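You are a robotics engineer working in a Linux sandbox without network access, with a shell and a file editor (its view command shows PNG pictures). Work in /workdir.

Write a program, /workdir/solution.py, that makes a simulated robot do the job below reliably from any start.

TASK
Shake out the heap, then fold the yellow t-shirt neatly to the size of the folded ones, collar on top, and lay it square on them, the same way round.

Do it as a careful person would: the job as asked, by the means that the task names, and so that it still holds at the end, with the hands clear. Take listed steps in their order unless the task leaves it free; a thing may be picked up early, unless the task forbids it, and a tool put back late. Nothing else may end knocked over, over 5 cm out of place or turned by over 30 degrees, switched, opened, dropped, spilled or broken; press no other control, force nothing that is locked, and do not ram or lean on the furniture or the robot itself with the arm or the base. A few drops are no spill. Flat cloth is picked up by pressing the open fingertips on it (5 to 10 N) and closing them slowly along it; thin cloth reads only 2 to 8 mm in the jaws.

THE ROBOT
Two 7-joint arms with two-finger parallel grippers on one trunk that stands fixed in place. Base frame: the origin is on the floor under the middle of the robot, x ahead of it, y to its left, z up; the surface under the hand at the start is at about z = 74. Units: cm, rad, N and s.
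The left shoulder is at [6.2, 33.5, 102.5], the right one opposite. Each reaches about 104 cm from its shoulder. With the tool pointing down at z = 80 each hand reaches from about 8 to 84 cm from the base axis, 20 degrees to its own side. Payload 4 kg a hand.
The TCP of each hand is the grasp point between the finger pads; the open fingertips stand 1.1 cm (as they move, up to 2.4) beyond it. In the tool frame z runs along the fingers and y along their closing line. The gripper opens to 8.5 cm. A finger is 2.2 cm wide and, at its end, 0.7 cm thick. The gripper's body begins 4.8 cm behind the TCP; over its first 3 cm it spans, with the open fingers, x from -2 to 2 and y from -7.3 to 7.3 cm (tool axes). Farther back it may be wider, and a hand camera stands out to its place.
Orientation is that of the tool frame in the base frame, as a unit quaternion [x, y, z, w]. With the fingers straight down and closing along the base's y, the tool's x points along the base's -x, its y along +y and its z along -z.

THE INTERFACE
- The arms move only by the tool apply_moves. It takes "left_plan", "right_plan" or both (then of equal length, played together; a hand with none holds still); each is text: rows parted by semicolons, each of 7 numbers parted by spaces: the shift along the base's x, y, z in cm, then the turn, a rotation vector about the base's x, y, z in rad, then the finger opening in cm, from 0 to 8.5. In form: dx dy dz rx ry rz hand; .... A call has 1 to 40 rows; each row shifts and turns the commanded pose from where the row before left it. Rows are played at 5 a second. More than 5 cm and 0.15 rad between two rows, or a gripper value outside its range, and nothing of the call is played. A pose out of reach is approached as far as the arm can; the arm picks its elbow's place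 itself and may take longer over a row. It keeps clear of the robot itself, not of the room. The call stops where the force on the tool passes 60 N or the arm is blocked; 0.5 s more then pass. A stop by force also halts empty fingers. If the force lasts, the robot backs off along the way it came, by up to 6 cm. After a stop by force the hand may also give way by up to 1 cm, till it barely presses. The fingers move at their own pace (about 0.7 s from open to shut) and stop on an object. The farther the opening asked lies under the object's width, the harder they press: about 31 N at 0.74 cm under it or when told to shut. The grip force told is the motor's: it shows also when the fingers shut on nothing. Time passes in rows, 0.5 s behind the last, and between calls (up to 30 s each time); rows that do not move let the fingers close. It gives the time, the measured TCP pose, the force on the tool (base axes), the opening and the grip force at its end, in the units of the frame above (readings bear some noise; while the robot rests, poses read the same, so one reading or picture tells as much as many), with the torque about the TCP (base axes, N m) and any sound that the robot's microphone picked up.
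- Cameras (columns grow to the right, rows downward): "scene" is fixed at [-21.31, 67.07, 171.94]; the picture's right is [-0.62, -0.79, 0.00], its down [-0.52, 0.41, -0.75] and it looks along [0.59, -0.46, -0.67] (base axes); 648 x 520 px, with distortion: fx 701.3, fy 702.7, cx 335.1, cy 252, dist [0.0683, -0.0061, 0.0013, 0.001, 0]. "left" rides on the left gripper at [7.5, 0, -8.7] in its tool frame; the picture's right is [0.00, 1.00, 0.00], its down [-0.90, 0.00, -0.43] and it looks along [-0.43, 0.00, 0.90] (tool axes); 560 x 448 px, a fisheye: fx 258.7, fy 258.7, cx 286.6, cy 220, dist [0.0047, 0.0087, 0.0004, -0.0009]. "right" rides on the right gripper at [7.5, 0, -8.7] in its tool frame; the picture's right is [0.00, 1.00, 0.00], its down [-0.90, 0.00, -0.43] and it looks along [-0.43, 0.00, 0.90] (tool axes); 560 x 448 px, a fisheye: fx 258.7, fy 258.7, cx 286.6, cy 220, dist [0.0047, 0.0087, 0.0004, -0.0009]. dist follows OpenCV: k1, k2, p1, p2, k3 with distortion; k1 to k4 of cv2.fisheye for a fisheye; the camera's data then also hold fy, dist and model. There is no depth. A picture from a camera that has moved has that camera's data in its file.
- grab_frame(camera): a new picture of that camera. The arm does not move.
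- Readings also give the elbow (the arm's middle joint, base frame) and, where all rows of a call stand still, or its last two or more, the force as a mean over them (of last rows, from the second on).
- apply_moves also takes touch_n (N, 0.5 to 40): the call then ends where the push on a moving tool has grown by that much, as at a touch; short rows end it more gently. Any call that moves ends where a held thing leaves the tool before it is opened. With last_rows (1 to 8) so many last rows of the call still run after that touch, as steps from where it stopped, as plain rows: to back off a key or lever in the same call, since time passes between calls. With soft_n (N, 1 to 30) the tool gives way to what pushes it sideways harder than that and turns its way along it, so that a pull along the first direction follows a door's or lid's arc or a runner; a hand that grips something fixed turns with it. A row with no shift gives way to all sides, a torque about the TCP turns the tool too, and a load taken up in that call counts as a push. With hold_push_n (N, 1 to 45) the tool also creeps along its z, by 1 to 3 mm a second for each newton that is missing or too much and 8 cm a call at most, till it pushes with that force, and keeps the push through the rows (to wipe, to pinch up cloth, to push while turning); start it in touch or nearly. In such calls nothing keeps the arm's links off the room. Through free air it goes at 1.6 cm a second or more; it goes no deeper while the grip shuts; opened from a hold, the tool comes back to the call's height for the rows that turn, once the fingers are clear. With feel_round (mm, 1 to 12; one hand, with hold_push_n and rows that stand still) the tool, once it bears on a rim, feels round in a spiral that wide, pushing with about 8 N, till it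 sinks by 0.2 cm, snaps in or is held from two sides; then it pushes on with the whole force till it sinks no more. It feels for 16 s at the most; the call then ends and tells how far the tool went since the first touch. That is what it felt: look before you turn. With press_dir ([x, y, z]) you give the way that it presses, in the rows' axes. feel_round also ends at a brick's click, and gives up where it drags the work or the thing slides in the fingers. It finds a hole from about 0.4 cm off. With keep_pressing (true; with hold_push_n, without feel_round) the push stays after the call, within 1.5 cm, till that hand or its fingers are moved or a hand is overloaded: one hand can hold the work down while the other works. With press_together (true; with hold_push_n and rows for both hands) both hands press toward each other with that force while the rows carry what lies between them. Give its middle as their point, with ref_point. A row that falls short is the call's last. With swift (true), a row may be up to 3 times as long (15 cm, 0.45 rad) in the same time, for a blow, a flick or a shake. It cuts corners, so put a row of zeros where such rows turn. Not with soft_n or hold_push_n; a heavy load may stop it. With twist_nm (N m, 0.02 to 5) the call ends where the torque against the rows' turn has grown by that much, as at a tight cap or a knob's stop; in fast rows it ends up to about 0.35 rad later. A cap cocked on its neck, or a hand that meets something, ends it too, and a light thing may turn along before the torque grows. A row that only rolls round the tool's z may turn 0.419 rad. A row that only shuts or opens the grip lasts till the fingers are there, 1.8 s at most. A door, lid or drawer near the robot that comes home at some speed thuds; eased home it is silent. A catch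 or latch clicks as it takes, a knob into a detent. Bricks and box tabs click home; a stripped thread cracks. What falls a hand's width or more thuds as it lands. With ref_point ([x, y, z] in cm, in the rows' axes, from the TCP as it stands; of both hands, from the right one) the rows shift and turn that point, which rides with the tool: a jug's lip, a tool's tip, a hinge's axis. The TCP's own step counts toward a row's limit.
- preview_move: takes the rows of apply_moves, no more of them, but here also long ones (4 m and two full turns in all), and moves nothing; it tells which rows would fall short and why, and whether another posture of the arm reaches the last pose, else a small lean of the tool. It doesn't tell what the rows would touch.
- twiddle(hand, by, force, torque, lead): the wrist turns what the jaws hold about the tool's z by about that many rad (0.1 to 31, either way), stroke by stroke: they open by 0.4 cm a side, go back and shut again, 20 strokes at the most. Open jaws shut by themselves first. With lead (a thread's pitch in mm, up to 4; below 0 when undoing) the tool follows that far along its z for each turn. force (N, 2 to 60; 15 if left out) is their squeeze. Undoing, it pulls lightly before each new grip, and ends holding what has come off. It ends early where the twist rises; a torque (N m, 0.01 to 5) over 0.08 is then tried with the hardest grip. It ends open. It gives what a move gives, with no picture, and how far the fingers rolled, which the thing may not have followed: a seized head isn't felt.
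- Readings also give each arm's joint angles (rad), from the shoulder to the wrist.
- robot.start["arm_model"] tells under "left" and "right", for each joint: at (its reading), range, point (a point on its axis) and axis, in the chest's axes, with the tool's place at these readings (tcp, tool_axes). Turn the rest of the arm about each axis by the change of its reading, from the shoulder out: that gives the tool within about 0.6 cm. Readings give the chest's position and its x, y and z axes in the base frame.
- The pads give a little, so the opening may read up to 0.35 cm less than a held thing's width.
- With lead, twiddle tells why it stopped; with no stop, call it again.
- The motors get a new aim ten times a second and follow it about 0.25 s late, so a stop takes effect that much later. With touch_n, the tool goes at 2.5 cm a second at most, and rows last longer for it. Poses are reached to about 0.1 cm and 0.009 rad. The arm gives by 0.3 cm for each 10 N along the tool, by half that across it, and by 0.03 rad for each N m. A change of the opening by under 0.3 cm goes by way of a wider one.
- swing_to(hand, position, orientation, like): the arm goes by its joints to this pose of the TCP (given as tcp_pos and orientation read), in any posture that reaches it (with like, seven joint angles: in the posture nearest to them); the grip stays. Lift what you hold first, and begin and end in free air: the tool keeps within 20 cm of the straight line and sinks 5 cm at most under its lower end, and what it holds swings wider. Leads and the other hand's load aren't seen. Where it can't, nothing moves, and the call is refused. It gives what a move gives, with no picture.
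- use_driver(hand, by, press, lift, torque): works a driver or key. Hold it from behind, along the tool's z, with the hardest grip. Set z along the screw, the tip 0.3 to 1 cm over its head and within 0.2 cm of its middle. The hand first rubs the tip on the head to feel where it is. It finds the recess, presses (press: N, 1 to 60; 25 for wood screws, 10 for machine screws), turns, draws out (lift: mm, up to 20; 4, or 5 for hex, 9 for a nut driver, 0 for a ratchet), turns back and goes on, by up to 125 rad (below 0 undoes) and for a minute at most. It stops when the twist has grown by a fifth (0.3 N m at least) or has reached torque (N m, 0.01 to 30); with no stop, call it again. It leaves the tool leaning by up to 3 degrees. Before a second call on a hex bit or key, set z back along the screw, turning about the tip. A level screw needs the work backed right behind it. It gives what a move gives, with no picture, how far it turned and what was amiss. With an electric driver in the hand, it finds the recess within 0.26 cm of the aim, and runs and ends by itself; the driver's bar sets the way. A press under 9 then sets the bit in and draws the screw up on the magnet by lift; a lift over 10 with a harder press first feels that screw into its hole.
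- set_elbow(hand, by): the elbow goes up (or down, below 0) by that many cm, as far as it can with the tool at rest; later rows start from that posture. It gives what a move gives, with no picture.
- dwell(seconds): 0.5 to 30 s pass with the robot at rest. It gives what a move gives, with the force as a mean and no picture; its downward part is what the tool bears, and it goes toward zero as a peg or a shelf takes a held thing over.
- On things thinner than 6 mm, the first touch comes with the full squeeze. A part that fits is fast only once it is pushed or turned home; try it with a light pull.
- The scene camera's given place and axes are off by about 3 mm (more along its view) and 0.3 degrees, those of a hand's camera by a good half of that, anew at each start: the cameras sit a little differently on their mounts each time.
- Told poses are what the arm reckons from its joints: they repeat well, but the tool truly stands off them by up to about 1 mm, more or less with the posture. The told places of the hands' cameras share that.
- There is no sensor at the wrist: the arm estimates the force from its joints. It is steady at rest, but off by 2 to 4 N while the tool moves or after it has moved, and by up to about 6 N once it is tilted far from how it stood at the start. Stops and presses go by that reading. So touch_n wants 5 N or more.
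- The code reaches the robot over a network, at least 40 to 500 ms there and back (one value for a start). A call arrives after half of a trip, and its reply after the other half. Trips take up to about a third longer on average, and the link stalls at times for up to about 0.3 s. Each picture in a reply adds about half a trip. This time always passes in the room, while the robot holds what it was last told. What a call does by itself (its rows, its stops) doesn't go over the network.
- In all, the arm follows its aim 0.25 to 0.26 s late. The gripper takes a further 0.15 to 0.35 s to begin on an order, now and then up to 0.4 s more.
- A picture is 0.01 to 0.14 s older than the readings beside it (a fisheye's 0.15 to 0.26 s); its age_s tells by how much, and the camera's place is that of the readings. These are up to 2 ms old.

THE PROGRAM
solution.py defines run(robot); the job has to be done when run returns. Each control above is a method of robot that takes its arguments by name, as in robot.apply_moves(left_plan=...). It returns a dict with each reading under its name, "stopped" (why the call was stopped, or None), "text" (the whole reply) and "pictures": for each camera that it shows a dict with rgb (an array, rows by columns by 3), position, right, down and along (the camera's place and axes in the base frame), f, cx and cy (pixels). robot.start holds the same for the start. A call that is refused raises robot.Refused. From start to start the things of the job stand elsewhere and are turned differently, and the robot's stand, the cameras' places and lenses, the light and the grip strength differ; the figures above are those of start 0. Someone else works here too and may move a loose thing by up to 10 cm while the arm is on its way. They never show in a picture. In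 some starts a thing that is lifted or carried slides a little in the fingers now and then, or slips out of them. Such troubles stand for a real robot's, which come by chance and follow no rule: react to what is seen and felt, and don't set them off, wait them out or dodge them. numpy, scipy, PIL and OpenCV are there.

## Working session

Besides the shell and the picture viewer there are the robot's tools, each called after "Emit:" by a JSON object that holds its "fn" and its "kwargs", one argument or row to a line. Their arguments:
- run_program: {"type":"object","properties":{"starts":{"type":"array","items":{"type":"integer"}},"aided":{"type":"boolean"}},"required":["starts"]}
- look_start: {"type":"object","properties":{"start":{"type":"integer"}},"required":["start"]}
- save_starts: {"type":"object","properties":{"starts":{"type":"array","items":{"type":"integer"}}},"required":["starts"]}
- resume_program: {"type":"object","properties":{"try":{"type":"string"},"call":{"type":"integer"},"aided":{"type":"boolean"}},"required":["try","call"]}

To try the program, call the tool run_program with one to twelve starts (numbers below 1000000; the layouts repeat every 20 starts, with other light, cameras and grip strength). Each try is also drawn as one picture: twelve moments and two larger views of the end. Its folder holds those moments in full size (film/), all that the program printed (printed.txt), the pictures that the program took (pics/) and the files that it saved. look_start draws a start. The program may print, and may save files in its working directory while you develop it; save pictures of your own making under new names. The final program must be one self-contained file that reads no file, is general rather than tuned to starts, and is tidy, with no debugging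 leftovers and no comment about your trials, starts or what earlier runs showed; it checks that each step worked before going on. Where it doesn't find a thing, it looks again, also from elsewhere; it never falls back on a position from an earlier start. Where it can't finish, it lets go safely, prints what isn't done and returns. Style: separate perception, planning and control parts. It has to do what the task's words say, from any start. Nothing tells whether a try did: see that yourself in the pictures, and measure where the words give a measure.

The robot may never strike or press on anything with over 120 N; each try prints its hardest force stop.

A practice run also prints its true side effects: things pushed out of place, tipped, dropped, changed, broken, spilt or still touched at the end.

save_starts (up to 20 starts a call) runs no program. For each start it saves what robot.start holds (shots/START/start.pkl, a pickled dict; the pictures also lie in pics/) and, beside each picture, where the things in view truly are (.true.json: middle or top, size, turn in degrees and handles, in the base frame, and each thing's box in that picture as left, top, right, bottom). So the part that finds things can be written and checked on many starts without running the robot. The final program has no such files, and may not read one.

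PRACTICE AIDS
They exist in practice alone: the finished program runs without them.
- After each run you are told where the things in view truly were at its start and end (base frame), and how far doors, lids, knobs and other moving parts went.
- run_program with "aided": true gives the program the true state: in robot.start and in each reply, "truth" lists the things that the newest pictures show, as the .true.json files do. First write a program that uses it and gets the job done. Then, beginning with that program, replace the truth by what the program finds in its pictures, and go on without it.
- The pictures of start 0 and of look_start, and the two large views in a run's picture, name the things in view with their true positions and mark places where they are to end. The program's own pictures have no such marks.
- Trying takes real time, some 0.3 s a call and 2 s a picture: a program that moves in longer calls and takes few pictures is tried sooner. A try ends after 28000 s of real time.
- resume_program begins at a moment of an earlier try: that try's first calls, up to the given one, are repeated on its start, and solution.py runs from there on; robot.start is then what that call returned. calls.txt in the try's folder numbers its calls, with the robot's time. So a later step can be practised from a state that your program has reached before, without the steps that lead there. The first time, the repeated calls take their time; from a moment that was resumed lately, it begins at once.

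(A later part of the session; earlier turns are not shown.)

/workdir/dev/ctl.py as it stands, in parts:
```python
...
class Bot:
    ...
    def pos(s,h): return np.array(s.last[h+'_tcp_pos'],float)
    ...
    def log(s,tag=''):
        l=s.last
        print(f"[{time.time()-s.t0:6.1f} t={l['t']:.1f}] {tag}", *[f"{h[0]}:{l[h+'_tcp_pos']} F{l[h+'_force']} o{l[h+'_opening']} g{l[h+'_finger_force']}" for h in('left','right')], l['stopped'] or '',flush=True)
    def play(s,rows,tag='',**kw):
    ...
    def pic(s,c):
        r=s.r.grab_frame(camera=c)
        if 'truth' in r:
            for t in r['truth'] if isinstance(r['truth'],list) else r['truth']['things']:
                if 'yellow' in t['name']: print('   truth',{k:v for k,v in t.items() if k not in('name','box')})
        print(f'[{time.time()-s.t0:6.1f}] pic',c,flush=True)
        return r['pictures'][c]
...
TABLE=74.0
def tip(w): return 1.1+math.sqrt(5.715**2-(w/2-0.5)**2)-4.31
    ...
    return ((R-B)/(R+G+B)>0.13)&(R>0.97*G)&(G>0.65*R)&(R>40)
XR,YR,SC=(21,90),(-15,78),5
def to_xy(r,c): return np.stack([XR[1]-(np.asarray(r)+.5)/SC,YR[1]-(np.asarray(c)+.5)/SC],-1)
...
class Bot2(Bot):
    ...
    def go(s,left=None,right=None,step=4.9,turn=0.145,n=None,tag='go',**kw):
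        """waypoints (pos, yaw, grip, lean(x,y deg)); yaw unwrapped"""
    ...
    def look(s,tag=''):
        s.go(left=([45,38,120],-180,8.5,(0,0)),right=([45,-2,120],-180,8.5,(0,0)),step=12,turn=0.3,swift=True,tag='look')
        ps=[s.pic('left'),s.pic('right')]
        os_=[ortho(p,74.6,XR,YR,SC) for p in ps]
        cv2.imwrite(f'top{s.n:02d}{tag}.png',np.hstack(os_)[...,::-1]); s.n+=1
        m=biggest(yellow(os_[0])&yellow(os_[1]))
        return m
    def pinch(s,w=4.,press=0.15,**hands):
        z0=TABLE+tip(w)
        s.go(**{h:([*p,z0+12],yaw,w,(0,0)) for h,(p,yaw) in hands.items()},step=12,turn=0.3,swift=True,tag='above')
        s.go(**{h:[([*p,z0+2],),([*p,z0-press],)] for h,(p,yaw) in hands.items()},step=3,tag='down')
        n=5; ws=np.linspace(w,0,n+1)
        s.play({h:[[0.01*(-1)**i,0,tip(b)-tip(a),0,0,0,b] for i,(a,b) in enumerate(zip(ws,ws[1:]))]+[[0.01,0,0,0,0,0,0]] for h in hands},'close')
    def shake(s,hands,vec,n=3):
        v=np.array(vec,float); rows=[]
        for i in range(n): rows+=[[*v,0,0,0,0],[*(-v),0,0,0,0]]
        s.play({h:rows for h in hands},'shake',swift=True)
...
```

Emit:
{"fn": "run_program", "kwargs": {
  "starts": [2,1,6],
  "aided": true
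}}

```text
start 2: the program ran to its end; ended at 42 s after 21 calls; force stops 0; side effects: none; picture: runs/003_start2/film.png
truly, at the start (base frame, cm): yellow t-shirt middle [45.2, 14.6, 77.4], its own corners (two of the hem, then the upper outer ends) [[54.8, 17.7, 74.3], [45.6, 18.1, 74.1], [38.3, 21.8, 74.4], [48.6, 5.1, 74.1]], the middle of its top edge [35.7, 10.6, 75.1], 23% lying open; folded pink t-shirt middle [45.8, -26.7, 77.0], turned -59.0 degrees; folded blue t-shirt middle [45.8, -26.0, 75.0], turned -62.0 degrees
truly, at the end (base frame, cm): yellow t-shirt middle [36.3, 21.7, 74.7], its own corners (two of the hem, then the upper outer ends) [[53.2, 6.6, 74.7], [54.3, 35.1, 74.7], [27.0, 43.4, 75.3], [28.7, 1.5, 74.1]], the middle of its top edge [34.6, 21.7, 74.2], 75% lying open
39.4, 14.4, 97.7]}
[  60.8] pic scene
[  73.1 t=21.4] go l:[44.95, 30.97, 119.94] F[1.0, 1.4, 0.1] o0.32 g26.0 r:[44.91, -4.97, 120.01] F[-0.7, 0.3, -1.5] o0.24 g38.6 
[  94.5 t=24.4] shake l:[45.01, 30.92, 119.93] F[0.6, 0.7, 0.1] o0.32 g26.1 r:[44.94, -4.98, 120.03] F[-1.8, -0.4, -0.8] o0.24 g38.9 
   truth {'centre': [47.1, 12.5, 108.1], 'corners': [[43.9, 31.2, 116.8], [43.1, -4.9, 116.1], [50.0, -5.8, 114.1], [47.8, 31.7, 118.3]], 'top_z': 120.1, 'own_corners': [[47.8, -1.3, 91.4], [47.3, 25.8, 91.9], [44.2, 31.1, 117.8], [46.4, -5.1, 117.4]], 'lies_open': 0.23, 'neck': [42.1, 13.0, 106.2]}
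[  97.4] pic scene
[ 115.7 t=27.6] go l:[44.93, 34.48, 120.03] F[1.9, -5.2, 0.3] o0.32 g27.0 r:[44.9, -8.55, 120.03] F[0.3, 5.1, -1.8] o0.29 g38.6 stopped in row 6 (left hand): the force on the tool changed by as much as was asked; the commanded pose now lies on the row's line, as far along as the tool got
   truth {'centre': [46.9, 12.4, 111.2], 'corners': [[43.7, 34.6, 118.5], [43.5, -8.6, 117.6], [48.4, -9.1, 117.5], [47.5, 34.5, 117.6]], 'top_z': 120.1, 'own_corners': [[47.7, -1.0, 94.5], [47.5, 25.2, 94.7], [44.1, 34.6, 117.8], [46.3, -8.6, 117.4]], 'lies_open': 0.23, 'neck': [43.1, 12.6, 111.0]}
[ 117.6] pic scene
[ 126.5 t=29.5] go l:[58.04, 42.58, 117.96] F[-0.3, -1.0, 0.4] o0.32 g26.2 r:[58.08, 1.29, 118.0] F[-0.5, 0.5, -1.3] o0.24 g39.0 
[ 150.4 t=34.4] go l:[27.89, 42.69, 77.96] F[1.6, -1.6, 0.6] o0.32 g26.0 r:[27.97, 1.47, 78.03] F[-0.4, 0.5, -0.3] o0.24 g39.1 
[ 158.0 t=36.2] go l:[27.98, 42.74, 78.01] F[0.6, 1.4, -0.1] o5.04 g0.1 r:[28.0, 1.43, 77.99] F[0.1, -0.9, -1.5] o4.99 g0.1 
[ 161.5 t=38.0] go l:[28.02, 42.54, 94.99] F[-0.5, 0.3, 0.2] o5.04 g0.1 r:[28.0, 1.51, 95.07] F[-0.3, 0.8, -3.0] o4.99 g0.0 
[ 163.4 t=40.8] look l:[44.98, 37.96, 119.99] F[0.1, 0.6, 0.9] o8.51 g0.1 r:[44.98, -1.98, 119.96] F[0.5, 0.4, -1.4] o8.51 g0.0 
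   truth {'centre': [36.3, 21.7, 74.7], 'corners': [[27.0, 43.4, 75.3], [27.5, 0.9, 74.5], [53.2, 6.6, 74.7], [54.3, 35.1, 74.7]], 'top_z': 77.1, 'own_corners': [[53.2, 6.6, 74.7], [54.3, 35.1, 74.7], [27.0, 43.4, 75.3], [28.7, 1.5, 74.1]], 'lies_open': 0.75, 'neck': [34.6, 21.7, 74.2]}
[ 165.6] pic left
   truth {'centre': [36.3, 21.7, 74.7], 'corners': [[27.0, 43.4, 75.3], [27.5, 0.9, 74.5], [53.2, 6.6, 74.7], [54.3, 35.1, 74.7]], 'top_z': 77.1, 'own_corners': [[53.2, 6.6, 74.7], [54.3, 35.1, 74.7], [27.0, 43.4, 75.3], [28.7, 1.5, 74.1]], 'lies_open': 0.75, 'neck': [34.6, 21.7, 74.2]}
[ 166.8] pic right
1798046985.1363142

start 1: the program ran to its end; ended at 68 s after 31 calls; force stops 0; side effects: none; picture: runs/003_start1/film.png
truly, at the start (base frame, cm): yellow t-shirt middle [45.8, 12.2, 77.1], its own corners (two of the hem, then the upper outer ends) [[39.9, 12.0, 74.2], [40.7, 16.9, 74.1], [44.8, 21.8, 74.1], [48.3, 9.9, 74.1]], the middle of its top edge [44.0, 16.3, 77.6], 20% lying open; folded pink t-shirt middle [42.8, -23.5, 77.0], turned -115.0 degrees; folded blue t-shirt middle [43.0, -23.3, 75.0], turned -118.0 degrees
truly, at the end (base frame, cm): yellow t-shirt middle [48.2, 16.1, 75.5], its own corners (two of the hem, then the upper outer ends) [[50.5, -7.1, 74.2], [44.9, 11.3, 74.2], [47.2, 33.7, 74.1], [48.2, 13.8, 74.1]], the middle of its top edge [51.6, 27.6, 74.4], 40% lying open
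, 55.8, 74.4]], 'top_z': 80.1, 'own_corners': [[51.0, 21.4, 74.2], [43.1, 29.4, 74.5], [45.1, 57.0, 74.4], [47.6, 42.6, 74.1]], 'lies_open': 0.42, 'neck': [42.8, 52.8, 75.6]}
[ 126.2] pic right
far [50.7 21.5] [49.79126214 22.90679612] 33.98146553637733
[ 127.6 t=40.5] above l:[44.98, 38.03, 120.0] F[1.0, -0.3, 1.0] o8.52 g0.0 r:[49.81, 22.8, 88.37] F[-0.9, -0.1, 0.1] o3.96 g0.0 
[ 130.5 t=42.1] down l:[44.98, 38.03, 119.99] F[0.3, -0.6, 1.2] o8.52 g0.1 r:[49.85, 22.98, 76.44] F[0.1, -0.2, 5.1] o4.0 g0.5 
[ 162.6 t=50.2] close l:[44.98, 38.04, 119.99] F[0.5, -0.1, 0.5] o8.52 g0.1 r:[49.8, 23.19, 76.64] F[-0.6, 0.9, 4.1] o0.65 g2.9 
[ 175.5 t=53.5] go l:[45.04, 54.93, 119.97] F[-0.5, -2.0, 1.1] o8.52 g0.1 r:[44.97, 9.8, 137.61] F[1.7, 1.1, -3.1] o0.32 g23.7 
[ 185.6 t=57.0] shake l:[45.04, 54.93, 119.98] F[-0.5, -1.3, 0.9] o8.52 g0.1 r:[45.04, 9.83, 137.66] F[1.0, 0.3, -2.5] o0.32 g23.9 
   truth {'centre': [46.6, 11.1, 112.4], 'corners': [[41.1, 15.4, 108.3], [42.7, 5.5, 114.8], [52.1, 6.8, 108.6], [50.9, 18.3, 101.8]], 'top_z': 137.8, 'own_corners': [[47.3, 10.5, 136.5], [43.6, 5.4, 112.8], [47.7, 13.6, 92.6], [48.2, 5.7, 108.7]], 'lies_open': 0.12, 'neck': [49.1, 15.0, 99.5]}
[ 187.1] pic scene
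[ 192.7 t=59.2] go l:[45.05, 54.91, 119.98] F[-1.1, -1.6, 1.1] o8.52 g0.1 r:[45.02, 29.93, 119.93] F[0.1, 0.2, -1.2] o0.32 g23.3 
[ 202.0 t=62.1] go l:[45.05, 54.92, 119.98] F[-1.1, 0.2, 0.1] o8.52 g0.1 r:[49.93, -5.06, 80.0] F[-1.0, 0.1, -0.9] o0.32 g24.4 
[ 207.2 t=63.8] go l:[45.05, 54.93, 119.97] F[-1.0, 0.1, 0.5] o8.52 g0.1 r:[49.87, -5.03, 80.11] F[-0.8, -0.3, -0.4] o5.0 g0.0 
[ 208.6 t=65.5] go l:[45.05, 54.93, 119.97] F[-1.7, 1.0, 0.6] o8.52 g0.2 r:[50.04, -5.01, 94.98] F[1.2, -0.3, -0.9] o5.0 g0.2 
[ 209.4 t=67.2] look l:[44.92, 38.0, 120.02] F[-0.6, -1.3, -0.8] o8.52 g0.1 r:[44.96, -1.96, 119.97] F[-0.1, -0.8, -1.6] o8.52 g0.1 
   truth {'centre': [48.2, 16.1, 75.5], 'corners': [[42.6, 33.2, 75.9], [47.6, -5.4, 74.7], [51.3, -7.7, 74.5], [49.3, 32.8, 74.9]], 'top_z': 78.7, 'own_corners': [[50.5, -7.1, 74.2], [44.9, 11.3, 74.2], [47.2, 33.7, 74.1], [48.2, 13.8, 74.1]], 'lies_open': 0.4, 'neck': [51.6, 27.6, 74.4]}
[ 210.2] pic left
   truth {'centre': [48.2, 16.1, 75.5], 'corners': [[42.6, 33.2, 75.9], [47.6, -5.4, 74.7], [51.3, -7.7, 74.5], [49.3, 32.8, 74.9]], 'top_z': 78.7, 'own_corners': [[50.5, -7.1, 74.2], [44.9, 11.3, 74.2], [47.2, 33.7, 74.1], [48.2, 13.8, 74.1]], 'lies_open': 0.4, 'neck': [51.6, 27.6, 74.4]}
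[ 210.9] pic right
1798047029.1960735

start 6: the program ran to its end; ended at 59 s after 31 calls; force stops 0; side effects: none; picture: runs/003_start6/film.png
truly, at the start (base frame, cm): yellow t-shirt middle [44.8, 12.4, 77.4], its own corners (two of the hem, then the upper outer ends) [[35.2, 9.3, 74.3], [44.4, 8.9, 74.1], [51.7, 5.2, 74.4], [41.4, 21.9, 74.1]], the middle of its top edge [54.3, 16.4, 75.1], 23% lying open; folded pink t-shirt middle [41.5, -28.7, 77.0], turned -116.0 degrees; folded blue t-shirt middle [41.7, -28.5, 75.0], turned -118.0 degrees
truly, at the end (base frame, cm): yellow t-shirt middle [49.7, 14.2, 75.5], its own corners (two of the hem, then the upper outer ends) [[49.2, 12.8, 75.6], [50.7, -6.5, 74.8], [54.1, 9.8, 74.1], [45.3, 34.9, 74.1]], the middle of its top edge [51.0, 24.0, 74.1], 46% lying open
6], [43.0, 56.6, 74.5]], 'top_z': 77.6, 'own_corners': [[43.2, 32.8, 74.9], [40.4, 15.5, 74.2], [48.3, 18.4, 75.8], [44.5, 56.2, 74.5]], 'lies_open': 0.48, 'neck': [51.5, 37.8, 74.8]}
[  99.2] pic right
far [40.3 14.9] [40.8844898  16.35877551] 40.37449690089029
[ 100.4 t=36.5] above l:[44.95, 37.96, 119.93] F[0.7, 0.1, -0.2] o8.53 g0.0 r:[40.91, 16.41, 88.32] F[1.3, 0.5, 0.0] o3.95 g0.1 
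[ 103.0 t=38.1] down l:[44.94, 37.94, 119.93] F[0.5, 0.5, 0.2] o8.53 g0.1 r:[40.89, 16.45, 76.54] F[-0.6, -1.0, 7.4] o4.0 g1.3 
[ 116.8 t=41.5] close l:[44.94, 37.95, 119.93] F[0.4, 0.1, 0.0] o8.53 g0.0 r:[40.94, 16.54, 76.77] F[1.0, 1.8, 5.9] o0.39 g42.0 
[ 136.5 t=45.1] go l:[44.95, 54.99, 120.03] F[1.8, 0.4, 0.6] o8.53 g0.0 r:[44.89, 9.83, 137.58] F[-1.9, 0.6, -2.0] o0.39 g41.8 
[ 149.8 t=48.5] shake l:[44.97, 54.98, 120.04] F[1.0, -0.1, 0.9] o8.53 g0.0 r:[44.96, 9.82, 137.5] F[-1.7, 0.7, -1.7] o0.39 g41.5 
   truth {'centre': [48.0, 10.9, 114.8], 'corners': [[39.9, 16.8, 110.8], [44.2, 2.7, 111.3], [54.8, 4.5, 99.8], [46.8, 20.1, 101.5]], 'top_z': 137.9, 'own_corners': [[48.0, 9.5, 112.0], [45.9, 10.9, 135.1], [45.3, 2.9, 110.7], [49.0, 17.9, 95.3]], 'lies_open': 0.15, 'neck': [48.8, 8.2, 101.6]}
[ 151.6] pic scene
[ 159.7 t=50.8] go l:[44.97, 54.99, 120.04] F[1.4, 1.0, 0.9] o8.53 g0.2 r:[44.9, 29.99, 119.97] F[-1.2, -0.2, -2.0] o0.39 g41.8 
[ 170.8 t=53.7] go l:[44.98, 54.98, 120.05] F[2.5, 0.1, 1.2] o8.53 g0.0 r:[49.98, -5.04, 80.07] F[0.6, 1.1, 0.5] o0.36 g41.9 
[ 174.7 t=55.1] go l:[44.97, 54.98, 120.04] F[2.2, -0.3, 1.4] o8.53 g0.1 r:[50.0, -4.98, 80.16] F[0.7, 0.7, -0.5] o4.99 g0.1 
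[ 175.7 t=56.8] go l:[44.97, 54.98, 120.03] F[1.9, -0.5, 1.5] o8.53 g0.0 r:[50.02, -4.99, 95.02] F[0.8, 0.1, -0.9] o4.99 g0.0 
[ 176.5 t=58.3] look l:[45.04, 37.97, 120.01] F[-0.9, 0.5, 0.4] o8.53 g0.0 r:[45.06, -2.03, 119.97] F[-0.1, 0.5, -1.1] o8.53 g0.0 
   truth {'centre': [49.7, 14.2, 75.5], 'corners': [[44.2, 35.5, 74.7], [46.9, -3.8, 74.9], [55.7, -4.9, 74.2], [51.6, 32.2, 74.9]], 'top_z': 79.1, 'own_corners': [[49.2, 12.8, 75.6], [50.7, -6.5, 74.8], [54.1, 9.8, 74.1], [45.3, 34.9, 74.1]], 'lies_open': 0.46, 'neck': [51.0, 24.0, 74.1]}
[ 177.3] pic left
   truth {'centre': [49.7, 14.2, 75.5], 'corners': [[44.2, 35.5, 74.7], [46.9, -3.8, 74.9], [55.7, -4.9, 74.2], [51.6, 32.2, 74.9]], 'top_z': 79.1, 'own_corners': [[49.2, 12.8, 75.6], [50.7, -6.5, 74.8], [54.1, 9.8, 74.1], [45.3, 34.9, 74.1]], 'lies_open': 0.46, 'neck': [51.0, 24.0, 74.1]}
[ 178.0] pic right
1798046997.0088978
```

```bash
cd /workdir; head -30 runs/003_start2/printed.txt | cut -c1-230 | grep -v '^right_\|chest\|elbow\|joint\|orient\|moment'; grep close runs/003_start*/printed.txt | cut -c1-200; python3 - <<'E'
import cv2, numpy as np,glob
fs=sorted(glob.glob('runs/003_*/top*.png'));print(fs)
ims=[cv2.imread(f) for f in fs]; ims.append(ims[0]*0)
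cv2.imwrite('/tmp/a.png',np.vstack([np.hstack(ims[i:i+2]) for i in (0,2,4)]))
E
```

```text
{'left': 0.0, 'right': 0.0} 1798046818.2646508
[   2.5 t=3.4] go l:[40.1, 44.97, 80.0] F[0.8, -0.1, -0.4] o4.03 g0.1 r:[44.97, -10.01, 105.06] F[0.2, 0.4, -0.3] o8.51 g0.0 
[   4.1 t=6.0] touch l:[39.96, 44.96, 76.28] F[-0.1, 0.7, 2.8] o4.03 g0.0 r:[44.97, -10.02, 105.05] F[0.4, -0.6, -1.2] o8.51 g0.0 stopped in row 6 (left hand): the force on the tool changed by as much as was asked; the commanded p
t: 7.3
left_tcp_pos: [39.97, 44.96, 76.28]
left_force: [-0.2, 0.3, 1.7]
left_mean force: [-0.09, 0.42, 1.79]
left_opening: 4.03
left_finger_force: 0.5
[   6.2 t=8.8] go l:[40.1, 45.02, 95.02] F[0.3, 0.9, -0.8] o4.03 g0.0 r:[44.98, -10.02, 105.04] F[-0.4, -2.0, -1.2] o8.51 g0.1 
[   7.6 t=11.2] above l:[39.52, 21.04, 88.28] F[-1.1, 1.9, 2.0] o4.03 g0.2 r:[47.79, 6.52, 88.34] F[0.7, -0.9, -0.5] o4.0 g0.0 
[  13.8 t=12.9] down l:[39.46, 20.9, 76.49] F[-0.8, 0.1, 12.0] o4.08 g1.6 r:[47.98, 6.63, 76.66] F[0.6, 0.3, 8.8] o4.08 g1.4 
[  33.2 t=16.3] close l:[39.54, 20.9, 76.65] F[-0.1, -1.4, 9.5] o0.32 g27.0 r:[47.94, 6.62, 76.83] F[-1.3, -0.1, 6.8] o0.29 g38.1 
[  58.4 t=19.6] go l:[44.97, 24.12, 115.69] F[-0.3, 1.1, 0.3] o0.32 g25.9 r:[44.91, 1.89, 115.39] F[-1.4, 0.3, -1.4] o0.24 g38.5 
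   truth {'centre': [47.5, 12.5, 101.1], 'corners': [[38.6, 19.2, 98.6], [44.7, -1.1, 86.8], [50.2, -0.8, 110.0], [47.8, 25.8, 89.2]], 'top_z': 115.8, 'own_corners': [[44.7, -1.1, 86.8], [47.6, 25.3, 87.2], [44.2, 24.2, 113.5], [4
runs/003_start1/printed.txt:[  56.2 t=19.6] close l:[45.03, 20.44, 76.81] F[3.4, -1.4, 9.5] o0.65 g5.4 r:[45.0, -10.0, 105.06] F[0.3, -1.0, -1.0] o8.52 g0.1 
runs/003_start1/printed.txt:[ 162.6 t=50.2] close l:[44.98, 38.04, 119.99] F[0.5, -0.1, 0.5] o8.52 g0.1 r:[49.8, 23.19, 76.64] F[-0.6, 0.9, 4.1] o0.65 g2.9 
runs/003_start2/printed.txt:[  33.2 t=16.3] close l:[39.54, 20.9, 76.65] F[-0.1, -1.4, 9.5] o0.32 g27.0 r:[47.94, 6.62, 76.83] F[-1.3, -0.1, 6.8] o0.29 g38.1 
runs/003_start6/printed.txt:[  29.5 t=16.0] close l:[41.91, 20.52, 76.73] F[1.2, 0.2, 10.6] o0.29 g39.0 r:[44.98, -9.92, 104.92] F[-0.4, -0.2, 0.4] o8.53 g0.1 
runs/003_start6/printed.txt:[ 116.8 t=41.5] close l:[44.94, 37.95, 119.93] F[0.4, 0.1, 0.0] o8.53 g0.0 r:[40.94, 16.54, 76.77] F[1.0, 1.8, 5.9] o0.39 g42.0 
['runs/003_start1/top00.png', 'runs/003_start1/top01.png', 'runs/003_start2/top00.png', 'runs/003_start6/top00.png', 'runs/003_start6/top01.png']
```

View /tmp/a.png

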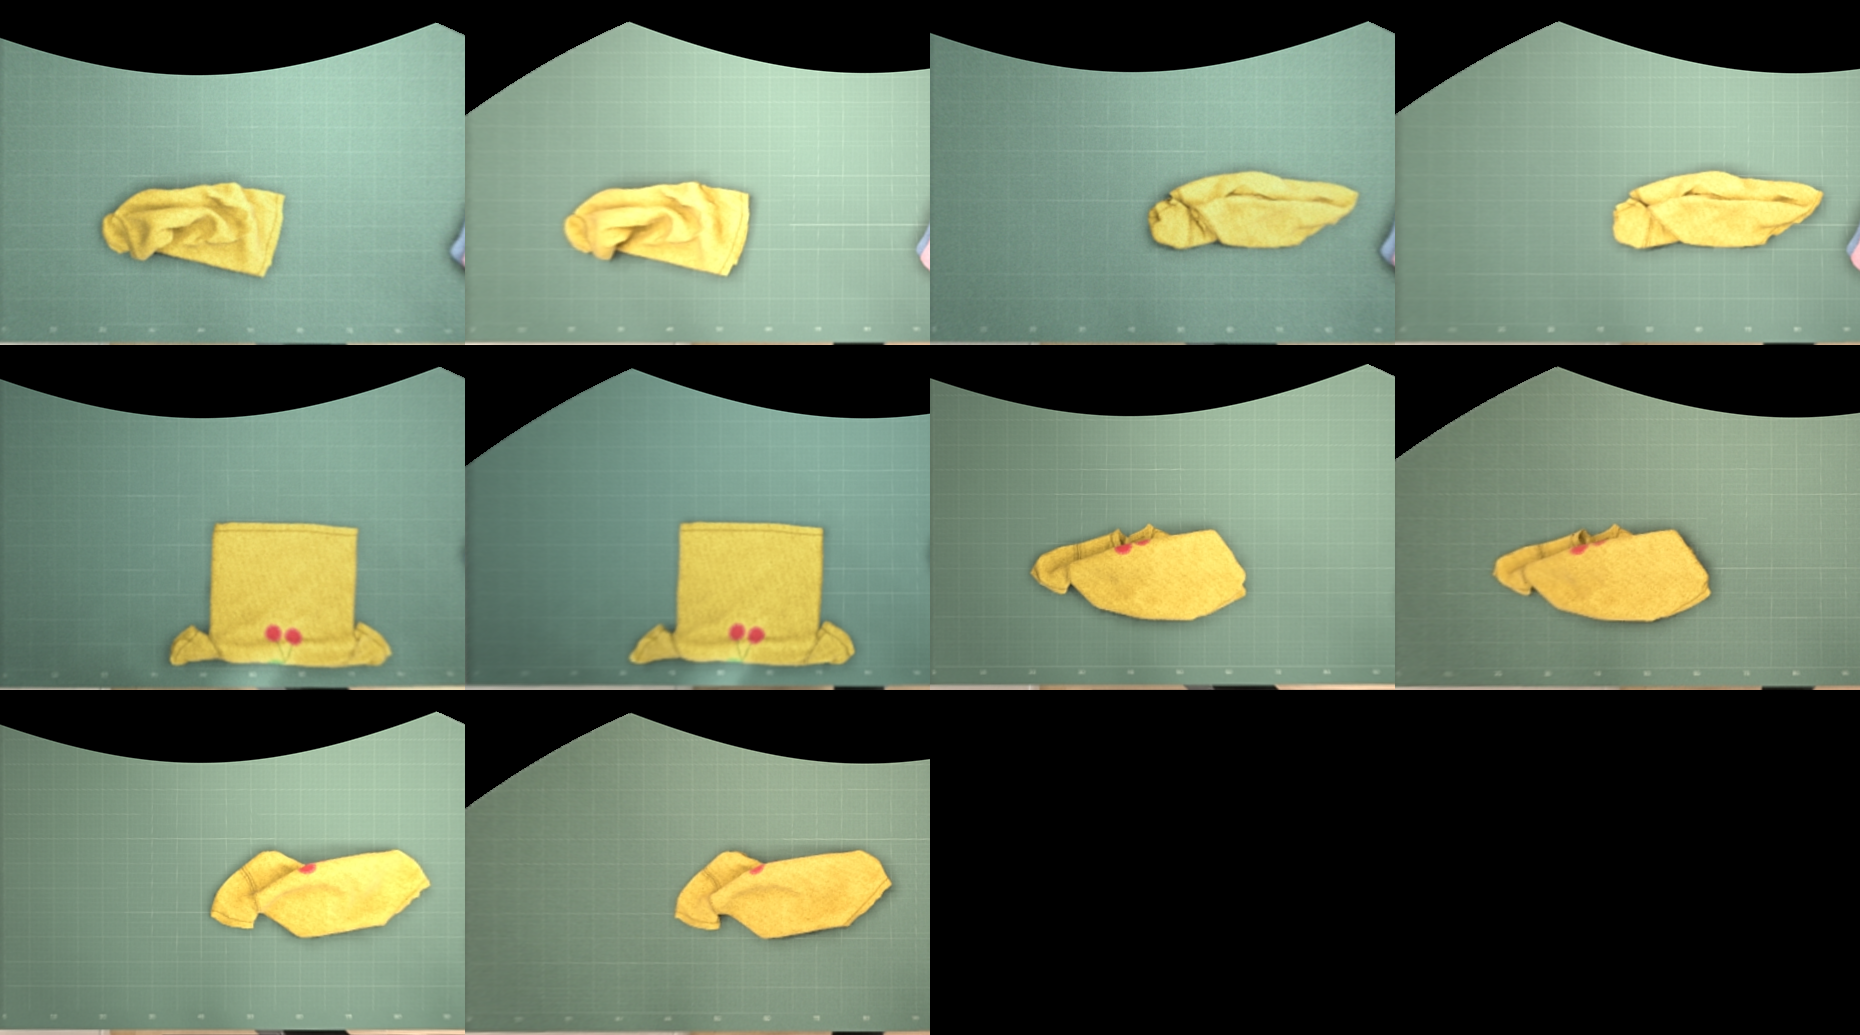

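View /workdir/runs/003_start2/film.png

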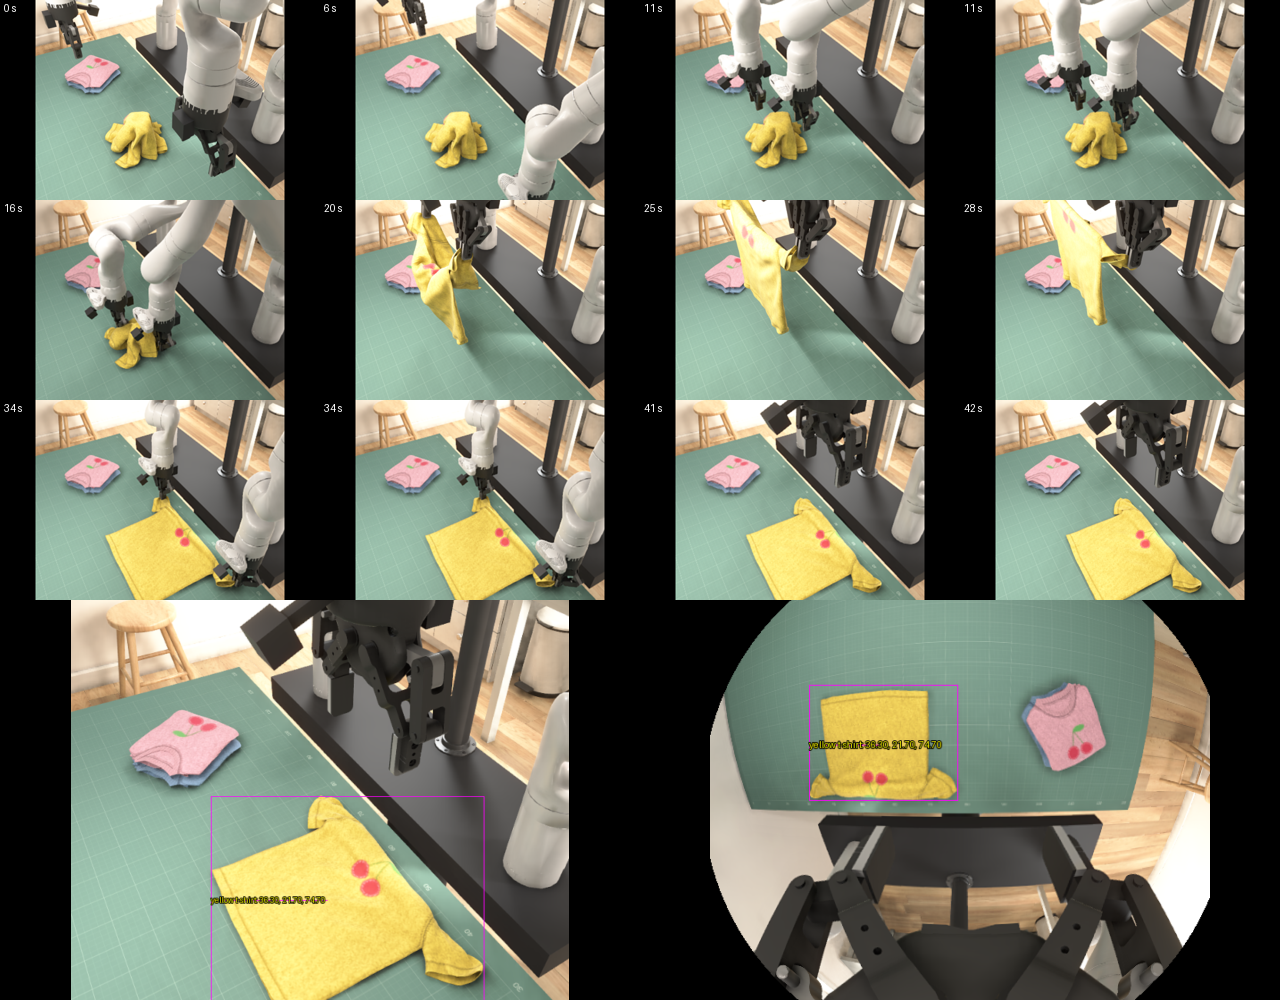

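```bash
cd /workdir; python3 - <<'E'
s=open('dev/ctl.py').read()
s=s.replace('''l['stopped'] or '',flush=True)''','''l['stopped'] or '',flush=True,file=LOG)''')
s=s.replace("""if k not in('name','box')})""","""if k not in('name','box')},flush=True,file=LOG); s.T=t""")
s=s.replace("""pic',c,flush=True)""","""pic',c,flush=True,file=LOG)""")
s=s.replace("DOWN = ","LOG=open('log.txt','a')\nDOWN = ",1)
s=s.replace("XR,YR,SC=(21,90),(-15,78),5","XR,YR,SC=(18,78),(-20,50),5")
s=s.replace("s.go(left=([45,38,120],-180,8.5,(0,0)),right=([45,-2,120],-180,8.5,(0,0))","s.go(left=([48,32,118],-180,8.5,(0,0)),right=([48,2,118],-180,8.5,(0,0))")
i=s.index("    def pinch(s"); j=s.index("    def shake(s")
s=s[:i]+'''    def pinch(s,w=4.,press=0.15,mode='rows',**hands):
        H={h:(np.array(v[0],float),v[1],np.array(v[2] if len(v)>2 else (0,0),float)) for h,v in hands.items()}
        def z0(ln): a=math.radians(np.linalg.norm(ln)); return TABLE+tip(w)*math.cos(a)+1.1*math.sin(a)
        def at(p,ln,dz):
            a=np.linalg.norm(ln); o=ln/max(a,1e-9)*tip(w)*math.sin(math.radians(a))
            return [*(p-o),z0(ln)+dz]
        s.go(**{h:(at(p,ln,12),yaw,w,ln) for h,(p,yaw,ln) in H.items()},step=12,turn=0.3,swift=True,tag='above')
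        s.go(**{h:[(at(p,ln,2),),(at(p,ln,-press),)] for h,(p,yaw,ln) in H.items()},step=3,tag='down')
        if mode=='one':
            s.play({h:[[0,0,tip(0)-tip(w),0,0,0,0],[0,0,0,0,0,0,0]] for h in hands},'close')
        else:
            n=5; ws=np.linspace(w,0,n+1)
            s.play({h:[[0.06*(-1)**i,0,tip(b)-tip(a),0,0,0,b] for i,(a,b) in enumerate(zip(ws,ws[1:]))]+[[-0.06,0,0,0,0,0,0]] for h in hands},'close')
    def release(s,hands,w=3.5,away=(0,0),up=12):
        s.go(**{h:(None,None,w) for h in hands},tag='open')
        a=np.array([*away,0.])
        s.go(**{h:[(s.pos(h)+a+[0,0,1.5],),(s.pos(h)+a+[0,0,up],)] for h in hands},tag='up')
'''+s[j:]
open('dev/ctl.py','w').write(s)
E
cat > solution.py <<'E'
import sys, os
sys.path.insert(0,'/workdir/dev')
from ctl import *
STARTS=[0,2,3,5,10,14,17,20,22,23,25,30]
def unit(v): return v/np.linalg.norm(v)
def run(robot):
    b=Bot2(robot); st=int(os.getcwd().split('start')[-1]); k=STARTS.index(st)
    print(time.time())
    mode='one' if k%2 else 'rows'
    b.go(left=([45,35,100],-180),right=([45,-5,100],-180),step=12,turn=0.3,swift=True)
    b.pinch(left=([39.5,21],-180),right=([47.8,6.5],-180),mode=mode)
    b.go(left=([52,34,112],None,None,(10,0)),right=([52,-2,112],None,None,(10,0)))
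    b.shake(['left','right'],[0,0,-8],1)
    b.go(left=[([60,36.5,107],),([28,36.5,78],None,None,(0,0))],right=[([60,-4.5,107],),([28,-4.5,78],None,None,(0,0))])
    b.release(['left','right'])
    b.look()
    C=np.array(b.T['own_corners'])[:,:2]
    R,L=sorted(C[:2],key=lambda p:p[1]); u=unit(L-R); n=np.array([u[1],-u[0]])
    w=[4,3][k//2%2]
    hemright=k<6
    # rotate +90 for hem right, -90 for hem left
    y0=-270 if hemright else -90
    b.pinch(w=w,left=(L-1.5*u-(w/2-.5)*n,y0),right=(R+1.5*u-(w/2-.5)*n,y0),mode=mode)
    d=np.linalg.norm(b.pos('left')-b.pos('right'))/2
    def pair(c,ang,z,yaw,lean):
        v=np.array([math.cos(math.radians(ang)),math.sin(math.radians(ang))])*d
        return dict(left=([*(c+v),z],yaw,None,lean[0]),right=([*(c-v),z],yaw,None,lean[1]))
    def run_(*ps,**kw): b.go(left=[p['left'] for p in ps],right=[p['right'] for p in ps],**kw)
    A=np.array
    if hemright:
        run_(pair(A([48,15]),90,118,y0,((15,0),(15,10))),pair(A([45,20]),135,120,y0+45,((5,-10),(30,30))),pair(A([45,34]),180,118,y0+90,((0,-10),(35,45))))
        b.pic('scene')
        run_(pair(A([45,4]),180,86,y0+90,((0,0),(0,0))),pair(A([45,-3]),180,77.2,y0+90,((0,0),(0,0))))
        b.release(['left','right'],away=(0,-1.5))
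    else:
        run_(pair(A([48,15]),90,118,y0,((15,0),(15,10))),pair(A([45,5]),45,120,y0-45,((20,-20),(0,10))),pair(A([45,-4]),0,119,y0-90,((25,-25),(0,15))))
        b.pic('scene')
        run_(pair(A([45,28]),0,86,y0-90,((0,-20),(0,30))),pair(A([45,36]),0,77.2,y0-90,((0,-20),(0,30))))
        b.release(['left','right'],away=(0,1.5))
    b.look()
    print(time.time())
E
cat > dev/mont.py <<'E'
import cv2, numpy as np, glob, sys, re
def mont(pats,cols=6,half=0,size=None,out='/tmp/a.png'):
    ims=[]
    for p in pats:
        for f in sorted(glob.glob(p),key=lambda f:[int(x) for x in re.findall(r'\d+',f)]):
            im=cv2.imread(f)
            if half is not None: w=im.shape[1]//2; im=im[:,half*w:(half+1)*w].copy()
            if size: im=cv2.resize(im,size,interpolation=cv2.INTER_AREA)
            cv2.putText(im,re.search(r'start(\d+)',f)[1]+' '+f.split('/')[-1][:-4],(3,14),0,0.45,(0,0,255),1); ims.append(im)
    while len(ims)%cols: ims.append(ims[0]*0)
    cv2.imwrite(out,np.vstack([np.hstack(ims[i:i+cols]) for i in range(0,len(ims),cols)]))
E
```

```text
(no output)
```

Emit:
{"fn": "run_program", "kwargs": {
  "starts": [0,2,3,5,10,14,17,20,22,23,25,30],
  "aided": true
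}}

```text
start 0: the program ran to its end; ended at 65 s after 23 calls; force stops 0; side effects: none; picture: runs/004_start0/film.png
truly, at the start (base frame, cm): yellow t-shirt middle [45.1, 14.6, 77.4], its own corners (two of the hem, then the upper outer ends) [[54.8, 17.8, 74.3], [45.6, 18.1, 74.1], [38.3, 21.8, 74.4], [48.6, 5.1, 74.1]], the middle of its top edge [35.7, 10.6, 75.1], 23% lying open; folded pink t-shirt middle [41.0, -26.6, 77.0], turned -110.0 degrees; folded blue t-shirt middle [41.3, -26.3, 75.0], turned -113.0 degrees
truly, at the end (base frame, cm): yellow t-shirt middle [44.8, 13.4, 74.6], its own corners (two of the hem, then the upper outer ends) [[59.1, -3.4, 76.5], [31.2, -2.1, 76.2], [25.6, 22.9, 74.1], [63.0, 20.2, 74.2]], the middle of its top edge [44.1, 31.1, 74.2], 86% lying open
1798047324.82134
1798047655.558198

start 2: the program ran to its end; ended at 47 s after 23 calls; force stops 0; side effects: none; picture: runs/004_start2/film.png
truly, at the start (base frame, cm): yellow t-shirt middle [45.2, 14.6, 77.4], its own corners (two of the hem, then the upper outer ends) [[54.8, 17.7, 74.3], [45.6, 18.1, 74.1], [38.3, 21.8, 74.4], [48.6, 5.1, 74.1]], the middle of its top edge [35.7, 10.6, 75.1], 23% lying open; folded pink t-shirt middle [45.8, -26.7, 77.0], turned -59.0 degrees; folded blue t-shirt middle [45.8, -26.0, 75.0], turned -62.0 degrees
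truly, at the end (base frame, cm): yellow t-shirt middle [44.7, 13.4, 74.6], its own corners (two of the hem, then the upper outer ends) [[58.8, -2.4, 75.6], [31.2, -2.2, 75.8], [25.7, 22.6, 74.1], [63.2, 21.9, 74.1]], the middle of its top edge [44.3, 31.0, 74.2], 84% lying open
1798047362.5863416
1798047596.6302018

start 3: the program ran to its end; ended at 52 s after 23 calls; force stops 0; side effects: none; picture: runs/004_start3/film.png
truly, at the start (base frame, cm): yellow t-shirt middle [45.2, 14.6, 77.4], its own corners (two of the hem, then the upper outer ends) [[54.8, 17.7, 74.3], [45.6, 18.1, 74.1], [38.3, 21.8, 74.4], [48.6, 5.1, 74.1]], the middle of its top edge [35.7, 10.6, 75.1], 23% lying open; folded pink t-shirt middle [43.3, -26.1, 77.0], turned -69.0 degrees; folded blue t-shirt middle [43.6, -25.0, 75.0], turned -71.0 degrees
truly, at the end (base frame, cm): yellow t-shirt middle [44.3, 16.6, 74.7], its own corners (two of the hem, then the upper outer ends) [[58.5, 3.8, 75.7], [31.0, 7.5, 75.1], [26.9, 22.3, 74.1], [62.3, 25.1, 74.2]], the middle of its top edge [44.6, 33.9, 74.2], 78% lying open
1798047325.4245238
1798047612.5884488

start 5: the program ran to its end; ended at 44 s after 23 calls; force stops 0; side effects: none; picture: runs/004_start5/film.png
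truly, at the start (base frame, cm): yellow t-shirt middle [45.2, 14.6, 77.4], its own corners (two of the hem, then the upper outer ends) [[54.8, 17.7, 74.3], [45.6, 18.1, 74.1], [38.3, 21.8, 74.4], [48.6, 5.1, 74.1]], the middle of its top edge [35.7, 10.6, 75.1], 23% lying open; folded pink t-shirt middle [45.2, -25.6, 77.0], turned -113.0 degrees; folded blue t-shirt middle [45.5, -25.4, 75.0], turned -116.0 degrees
truly, at the end (base frame, cm): yellow t-shirt middle [45.0, 14.3, 74.6], its own corners (two of the hem, then the upper outer ends) [[59.0, -4.7, 75.1], [31.5, -5.0, 75.0], [25.9, 22.5, 74.1], [64.1, 23.4, 74.1]], the middle of its top edge [44.8, 32.3, 74.2], 90% lying open
1798047325.2513218
1798047548.3345191

start 10: the program ran to its end; ended at 55 s after 23 calls; force stops 0; side effects: none; picture: runs/004_start10/film.png
truly, at the start (base frame, cm): yellow t-shirt middle [45.2, 14.6, 77.4], its own corners (two of the hem, then the upper outer ends) [[54.8, 17.7, 74.3], [45.6, 18.1, 74.1], [38.3, 21.8, 74.4], [48.6, 5.1, 74.1]], the middle of its top edge [35.7, 10.6, 75.1], 23% lying open; folded pink t-shirt middle [43.9, -23.6, 77.0], turned -53.0 degrees; folded blue t-shirt middle [43.8, -23.4, 75.0], turned -55.0 degrees
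truly, at the end (base frame, cm): yellow t-shirt middle [44.9, 13.5, 74.6], its own corners (two of the hem, then the upper outer ends) [[59.0, -2.8, 76.1], [31.2, -2.3, 75.9], [26.6, 21.4, 74.1], [63.2, 21.4, 74.1]], the middle of its top edge [44.5, 31.3, 74.2], 85% lying open
1798047322.8979373
1798047629.2027144

start 14: the program ran to its end; ended at 44 s after 23 calls; force stops 0; side effects: none; picture: runs/004_start14/film.png
truly, at the start (base frame, cm): yellow t-shirt middle [45.2, 14.6, 77.4], its own corners (two of the hem, then the upper outer ends) [[54.8, 17.7, 74.3], [45.6, 18.1, 74.1], [38.3, 21.8, 74.4], [48.6, 5.1, 74.1]], the middle of its top edge [35.7, 10.6, 75.1], 23% lying open; folded pink t-shirt middle [46.4, -27.8, 77.0], turned -67.0 degrees; folded blue t-shirt middle [46.6, -26.7, 75.0], turned -70.0 degrees
truly, at the end (base frame, cm): yellow t-shirt middle [44.2, 13.3, 74.6], its own corners (two of the hem, then the upper outer ends) [[59.2, -3.5, 75.1], [31.4, -2.4, 75.6], [25.8, 22.4, 74.1], [62.4, 22.4, 74.5]], the middle of its top edge [43.6, 30.9, 74.2], 85% lying open
1798047363.455616
1798047582.4100666

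start 17: the program ran to its end; ended at 56 s after 23 calls; force stops 0; side effects: none; picture: runs/004_start17/film.png
truly, at the start (base frame, cm): yellow t-shirt middle [45.1, 14.6, 77.4], its own corners (two of the hem, then the upper outer ends) [[54.8, 17.8, 74.3], [45.6, 18.1, 74.1], [38.3, 21.8, 74.4], [48.6, 5.1, 74.1]], the middle of its top edge [35.7, 10.6, 75.1], 23% lying open; folded pink t-shirt middle [46.2, -21.9, 77.0], turned -63.0 degrees; folded blue t-shirt middle [46.3, -21.1, 75.0], turned -65.0 degrees
truly, at the end (base frame, cm): yellow t-shirt middle [45.0, 19.2, 74.5], its own corners (two of the hem, then the upper outer ends) [[31.6, 39.2, 75.2], [57.7, 36.3, 75.5], [66.2, 9.4, 74.6], [27.8, 15.1, 74.1]], the middle of its top edge [44.4, 1.7, 74.2], 91% lying open
1798047363.413748
1798047624.41041

start 20: the program ran to its end; ended at 49 s after 23 calls; force stops 0; side effects: none; picture: runs/004_start20/film.png
truly, at the start (base frame, cm): yellow t-shirt middle [45.2, 14.6, 77.4], its own corners (two of the hem, then the upper outer ends) [[54.8, 17.7, 74.3], [45.6, 18.1, 74.1], [38.3, 21.8, 74.4], [48.6, 5.1, 74.1]], the middle of its top edge [35.7, 10.6, 75.1], 23% lying open; folded pink t-shirt middle [41.0, -26.6, 77.0], turned -110.0 degrees; folded blue t-shirt middle [41.3, -26.3, 75.0], turned -113.0 degrees
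truly, at the end (base frame, cm): yellow t-shirt middle [45.4, 19.2, 74.6], its own corners (two of the hem, then the upper outer ends) [[32.0, 38.8, 75.7], [58.8, 37.4, 75.0], [65.5, 9.3, 74.3], [31.1, 16.1, 74.1]], the middle of its top edge [44.6, 1.3, 74.3], 88% lying open
1798047360.993665
1798047590.6101503

start 22: the program ran to its end; ended at 55 s after 23 calls; force stops 0; side effects: none; picture: runs/004_start22/film.png
truly, at the start (base frame, cm): yellow t-shirt middle [45.2, 14.6, 77.4], its own corners (two of the hem, then the upper outer ends) [[54.8, 17.7, 74.3], [45.6, 18.1, 74.1], [38.3, 21.8, 74.4], [48.6, 5.1, 74.1]], the middle of its top edge [35.7, 10.6, 75.1], 23% lying open; folded pink t-shirt middle [45.8, -26.7, 77.0], turned -59.0 degrees; folded blue t-shirt middle [45.8, -26.0, 75.0], turned -62.0 degrees
truly, at the end (base frame, cm): yellow t-shirt middle [44.9, 20.3, 74.6], its own corners (two of the hem, then the upper outer ends) [[31.7, 39.2, 76.3], [58.2, 37.4, 75.7], [63.3, 9.3, 74.1], [30.2, 15.4, 74.1]], the middle of its top edge [44.1, 2.8, 74.2], 86% lying open
1798047359.3435314
1798047641.536172

start 23: the program ran to its end; ended at 43 s after 23 calls; force stops 0; side effects: none; picture: runs/004_start23/film.png
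truly, at the start (base frame, cm): yellow t-shirt middle [45.1, 14.6, 77.4], its own corners (two of the hem, then the upper outer ends) [[54.8, 17.8, 74.3], [45.6, 18.1, 74.1], [38.3, 21.8, 74.4], [48.6, 5.1, 74.1]], the middle of its top edge [35.7, 10.6, 75.1], 23% lying open; folded pink t-shirt middle [43.3, -26.1, 77.0], turned -69.0 degrees; folded blue t-shirt middle [43.6, -25.0, 75.0], turned -71.0 degrees
truly, at the end (base frame, cm): yellow t-shirt middle [45.0, 20.2, 74.6], its own corners (two of the hem, then the upper outer ends) [[31.2, 37.1, 75.7], [58.7, 36.4, 76.0], [64.5, 11.7, 74.8], [28.4, 13.4, 74.1]], the middle of its top edge [44.2, 2.6, 74.2], 84% lying open
1798047326.2207234
1798047551.398211

start 25: the program ran to its end; ended at 63 s after 23 calls; force stops 0; side effects: none; picture: runs/004_start25/film.png
truly, at the start (base frame, cm): yellow t-shirt middle [45.2, 14.6, 77.4], its own corners (two of the hem, then the upper outer ends) [[54.8, 17.7, 74.3], [45.6, 18.1, 74.1], [38.3, 21.8, 74.4], [48.6, 5.1, 74.1]], the middle of its top edge [35.7, 10.6, 75.1], 23% lying open; folded pink t-shirt middle [45.2, -25.6, 77.0], turned -113.0 degrees; folded blue t-shirt middle [45.5, -25.4, 75.0], turned -116.0 degrees
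truly, at the end (base frame, cm): yellow t-shirt middle [44.9, 19.3, 74.6], its own corners (two of the hem, then the upper outer ends) [[31.7, 39.4, 75.9], [58.1, 37.0, 74.9], [64.3, 9.6, 75.6], [28.5, 15.6, 74.1]], the middle of its top edge [43.7, 1.7, 74.2], 88% lying open
1798047362.1435163
1798047659.8429153

start 30: the program ran to its end; ended at 48 s after 23 calls; force stops 0; side effects: none; picture: runs/004_start30/film.png
truly, at the start (base frame, cm): yellow t-shirt middle [45.1, 14.6, 77.4], its own corners (two of the hem, then the upper outer ends) [[54.8, 17.8, 74.3], [45.6, 18.1, 74.1], [38.3, 21.8, 74.4], [48.6, 5.1, 74.1]], the middle of its top edge [35.7, 10.6, 75.1], 23% lying open; folded pink t-shirt middle [43.9, -23.6, 77.0], turned -53.0 degrees; folded blue t-shirt middle [43.8, -23.3, 75.0], turned -55.0 degrees
truly, at the end (base frame, cm): yellow t-shirt middle [44.8, 19.0, 74.5], its own corners (two of the hem, then the upper outer ends) [[31.6, 39.2, 75.1], [59.1, 36.7, 74.8], [64.1, 9.0, 74.1], [26.8, 13.3, 74.1]], the middle of its top edge [43.6, 1.2, 74.2], 91% lying open
1798047324.0126956
1798047556.6104147
```

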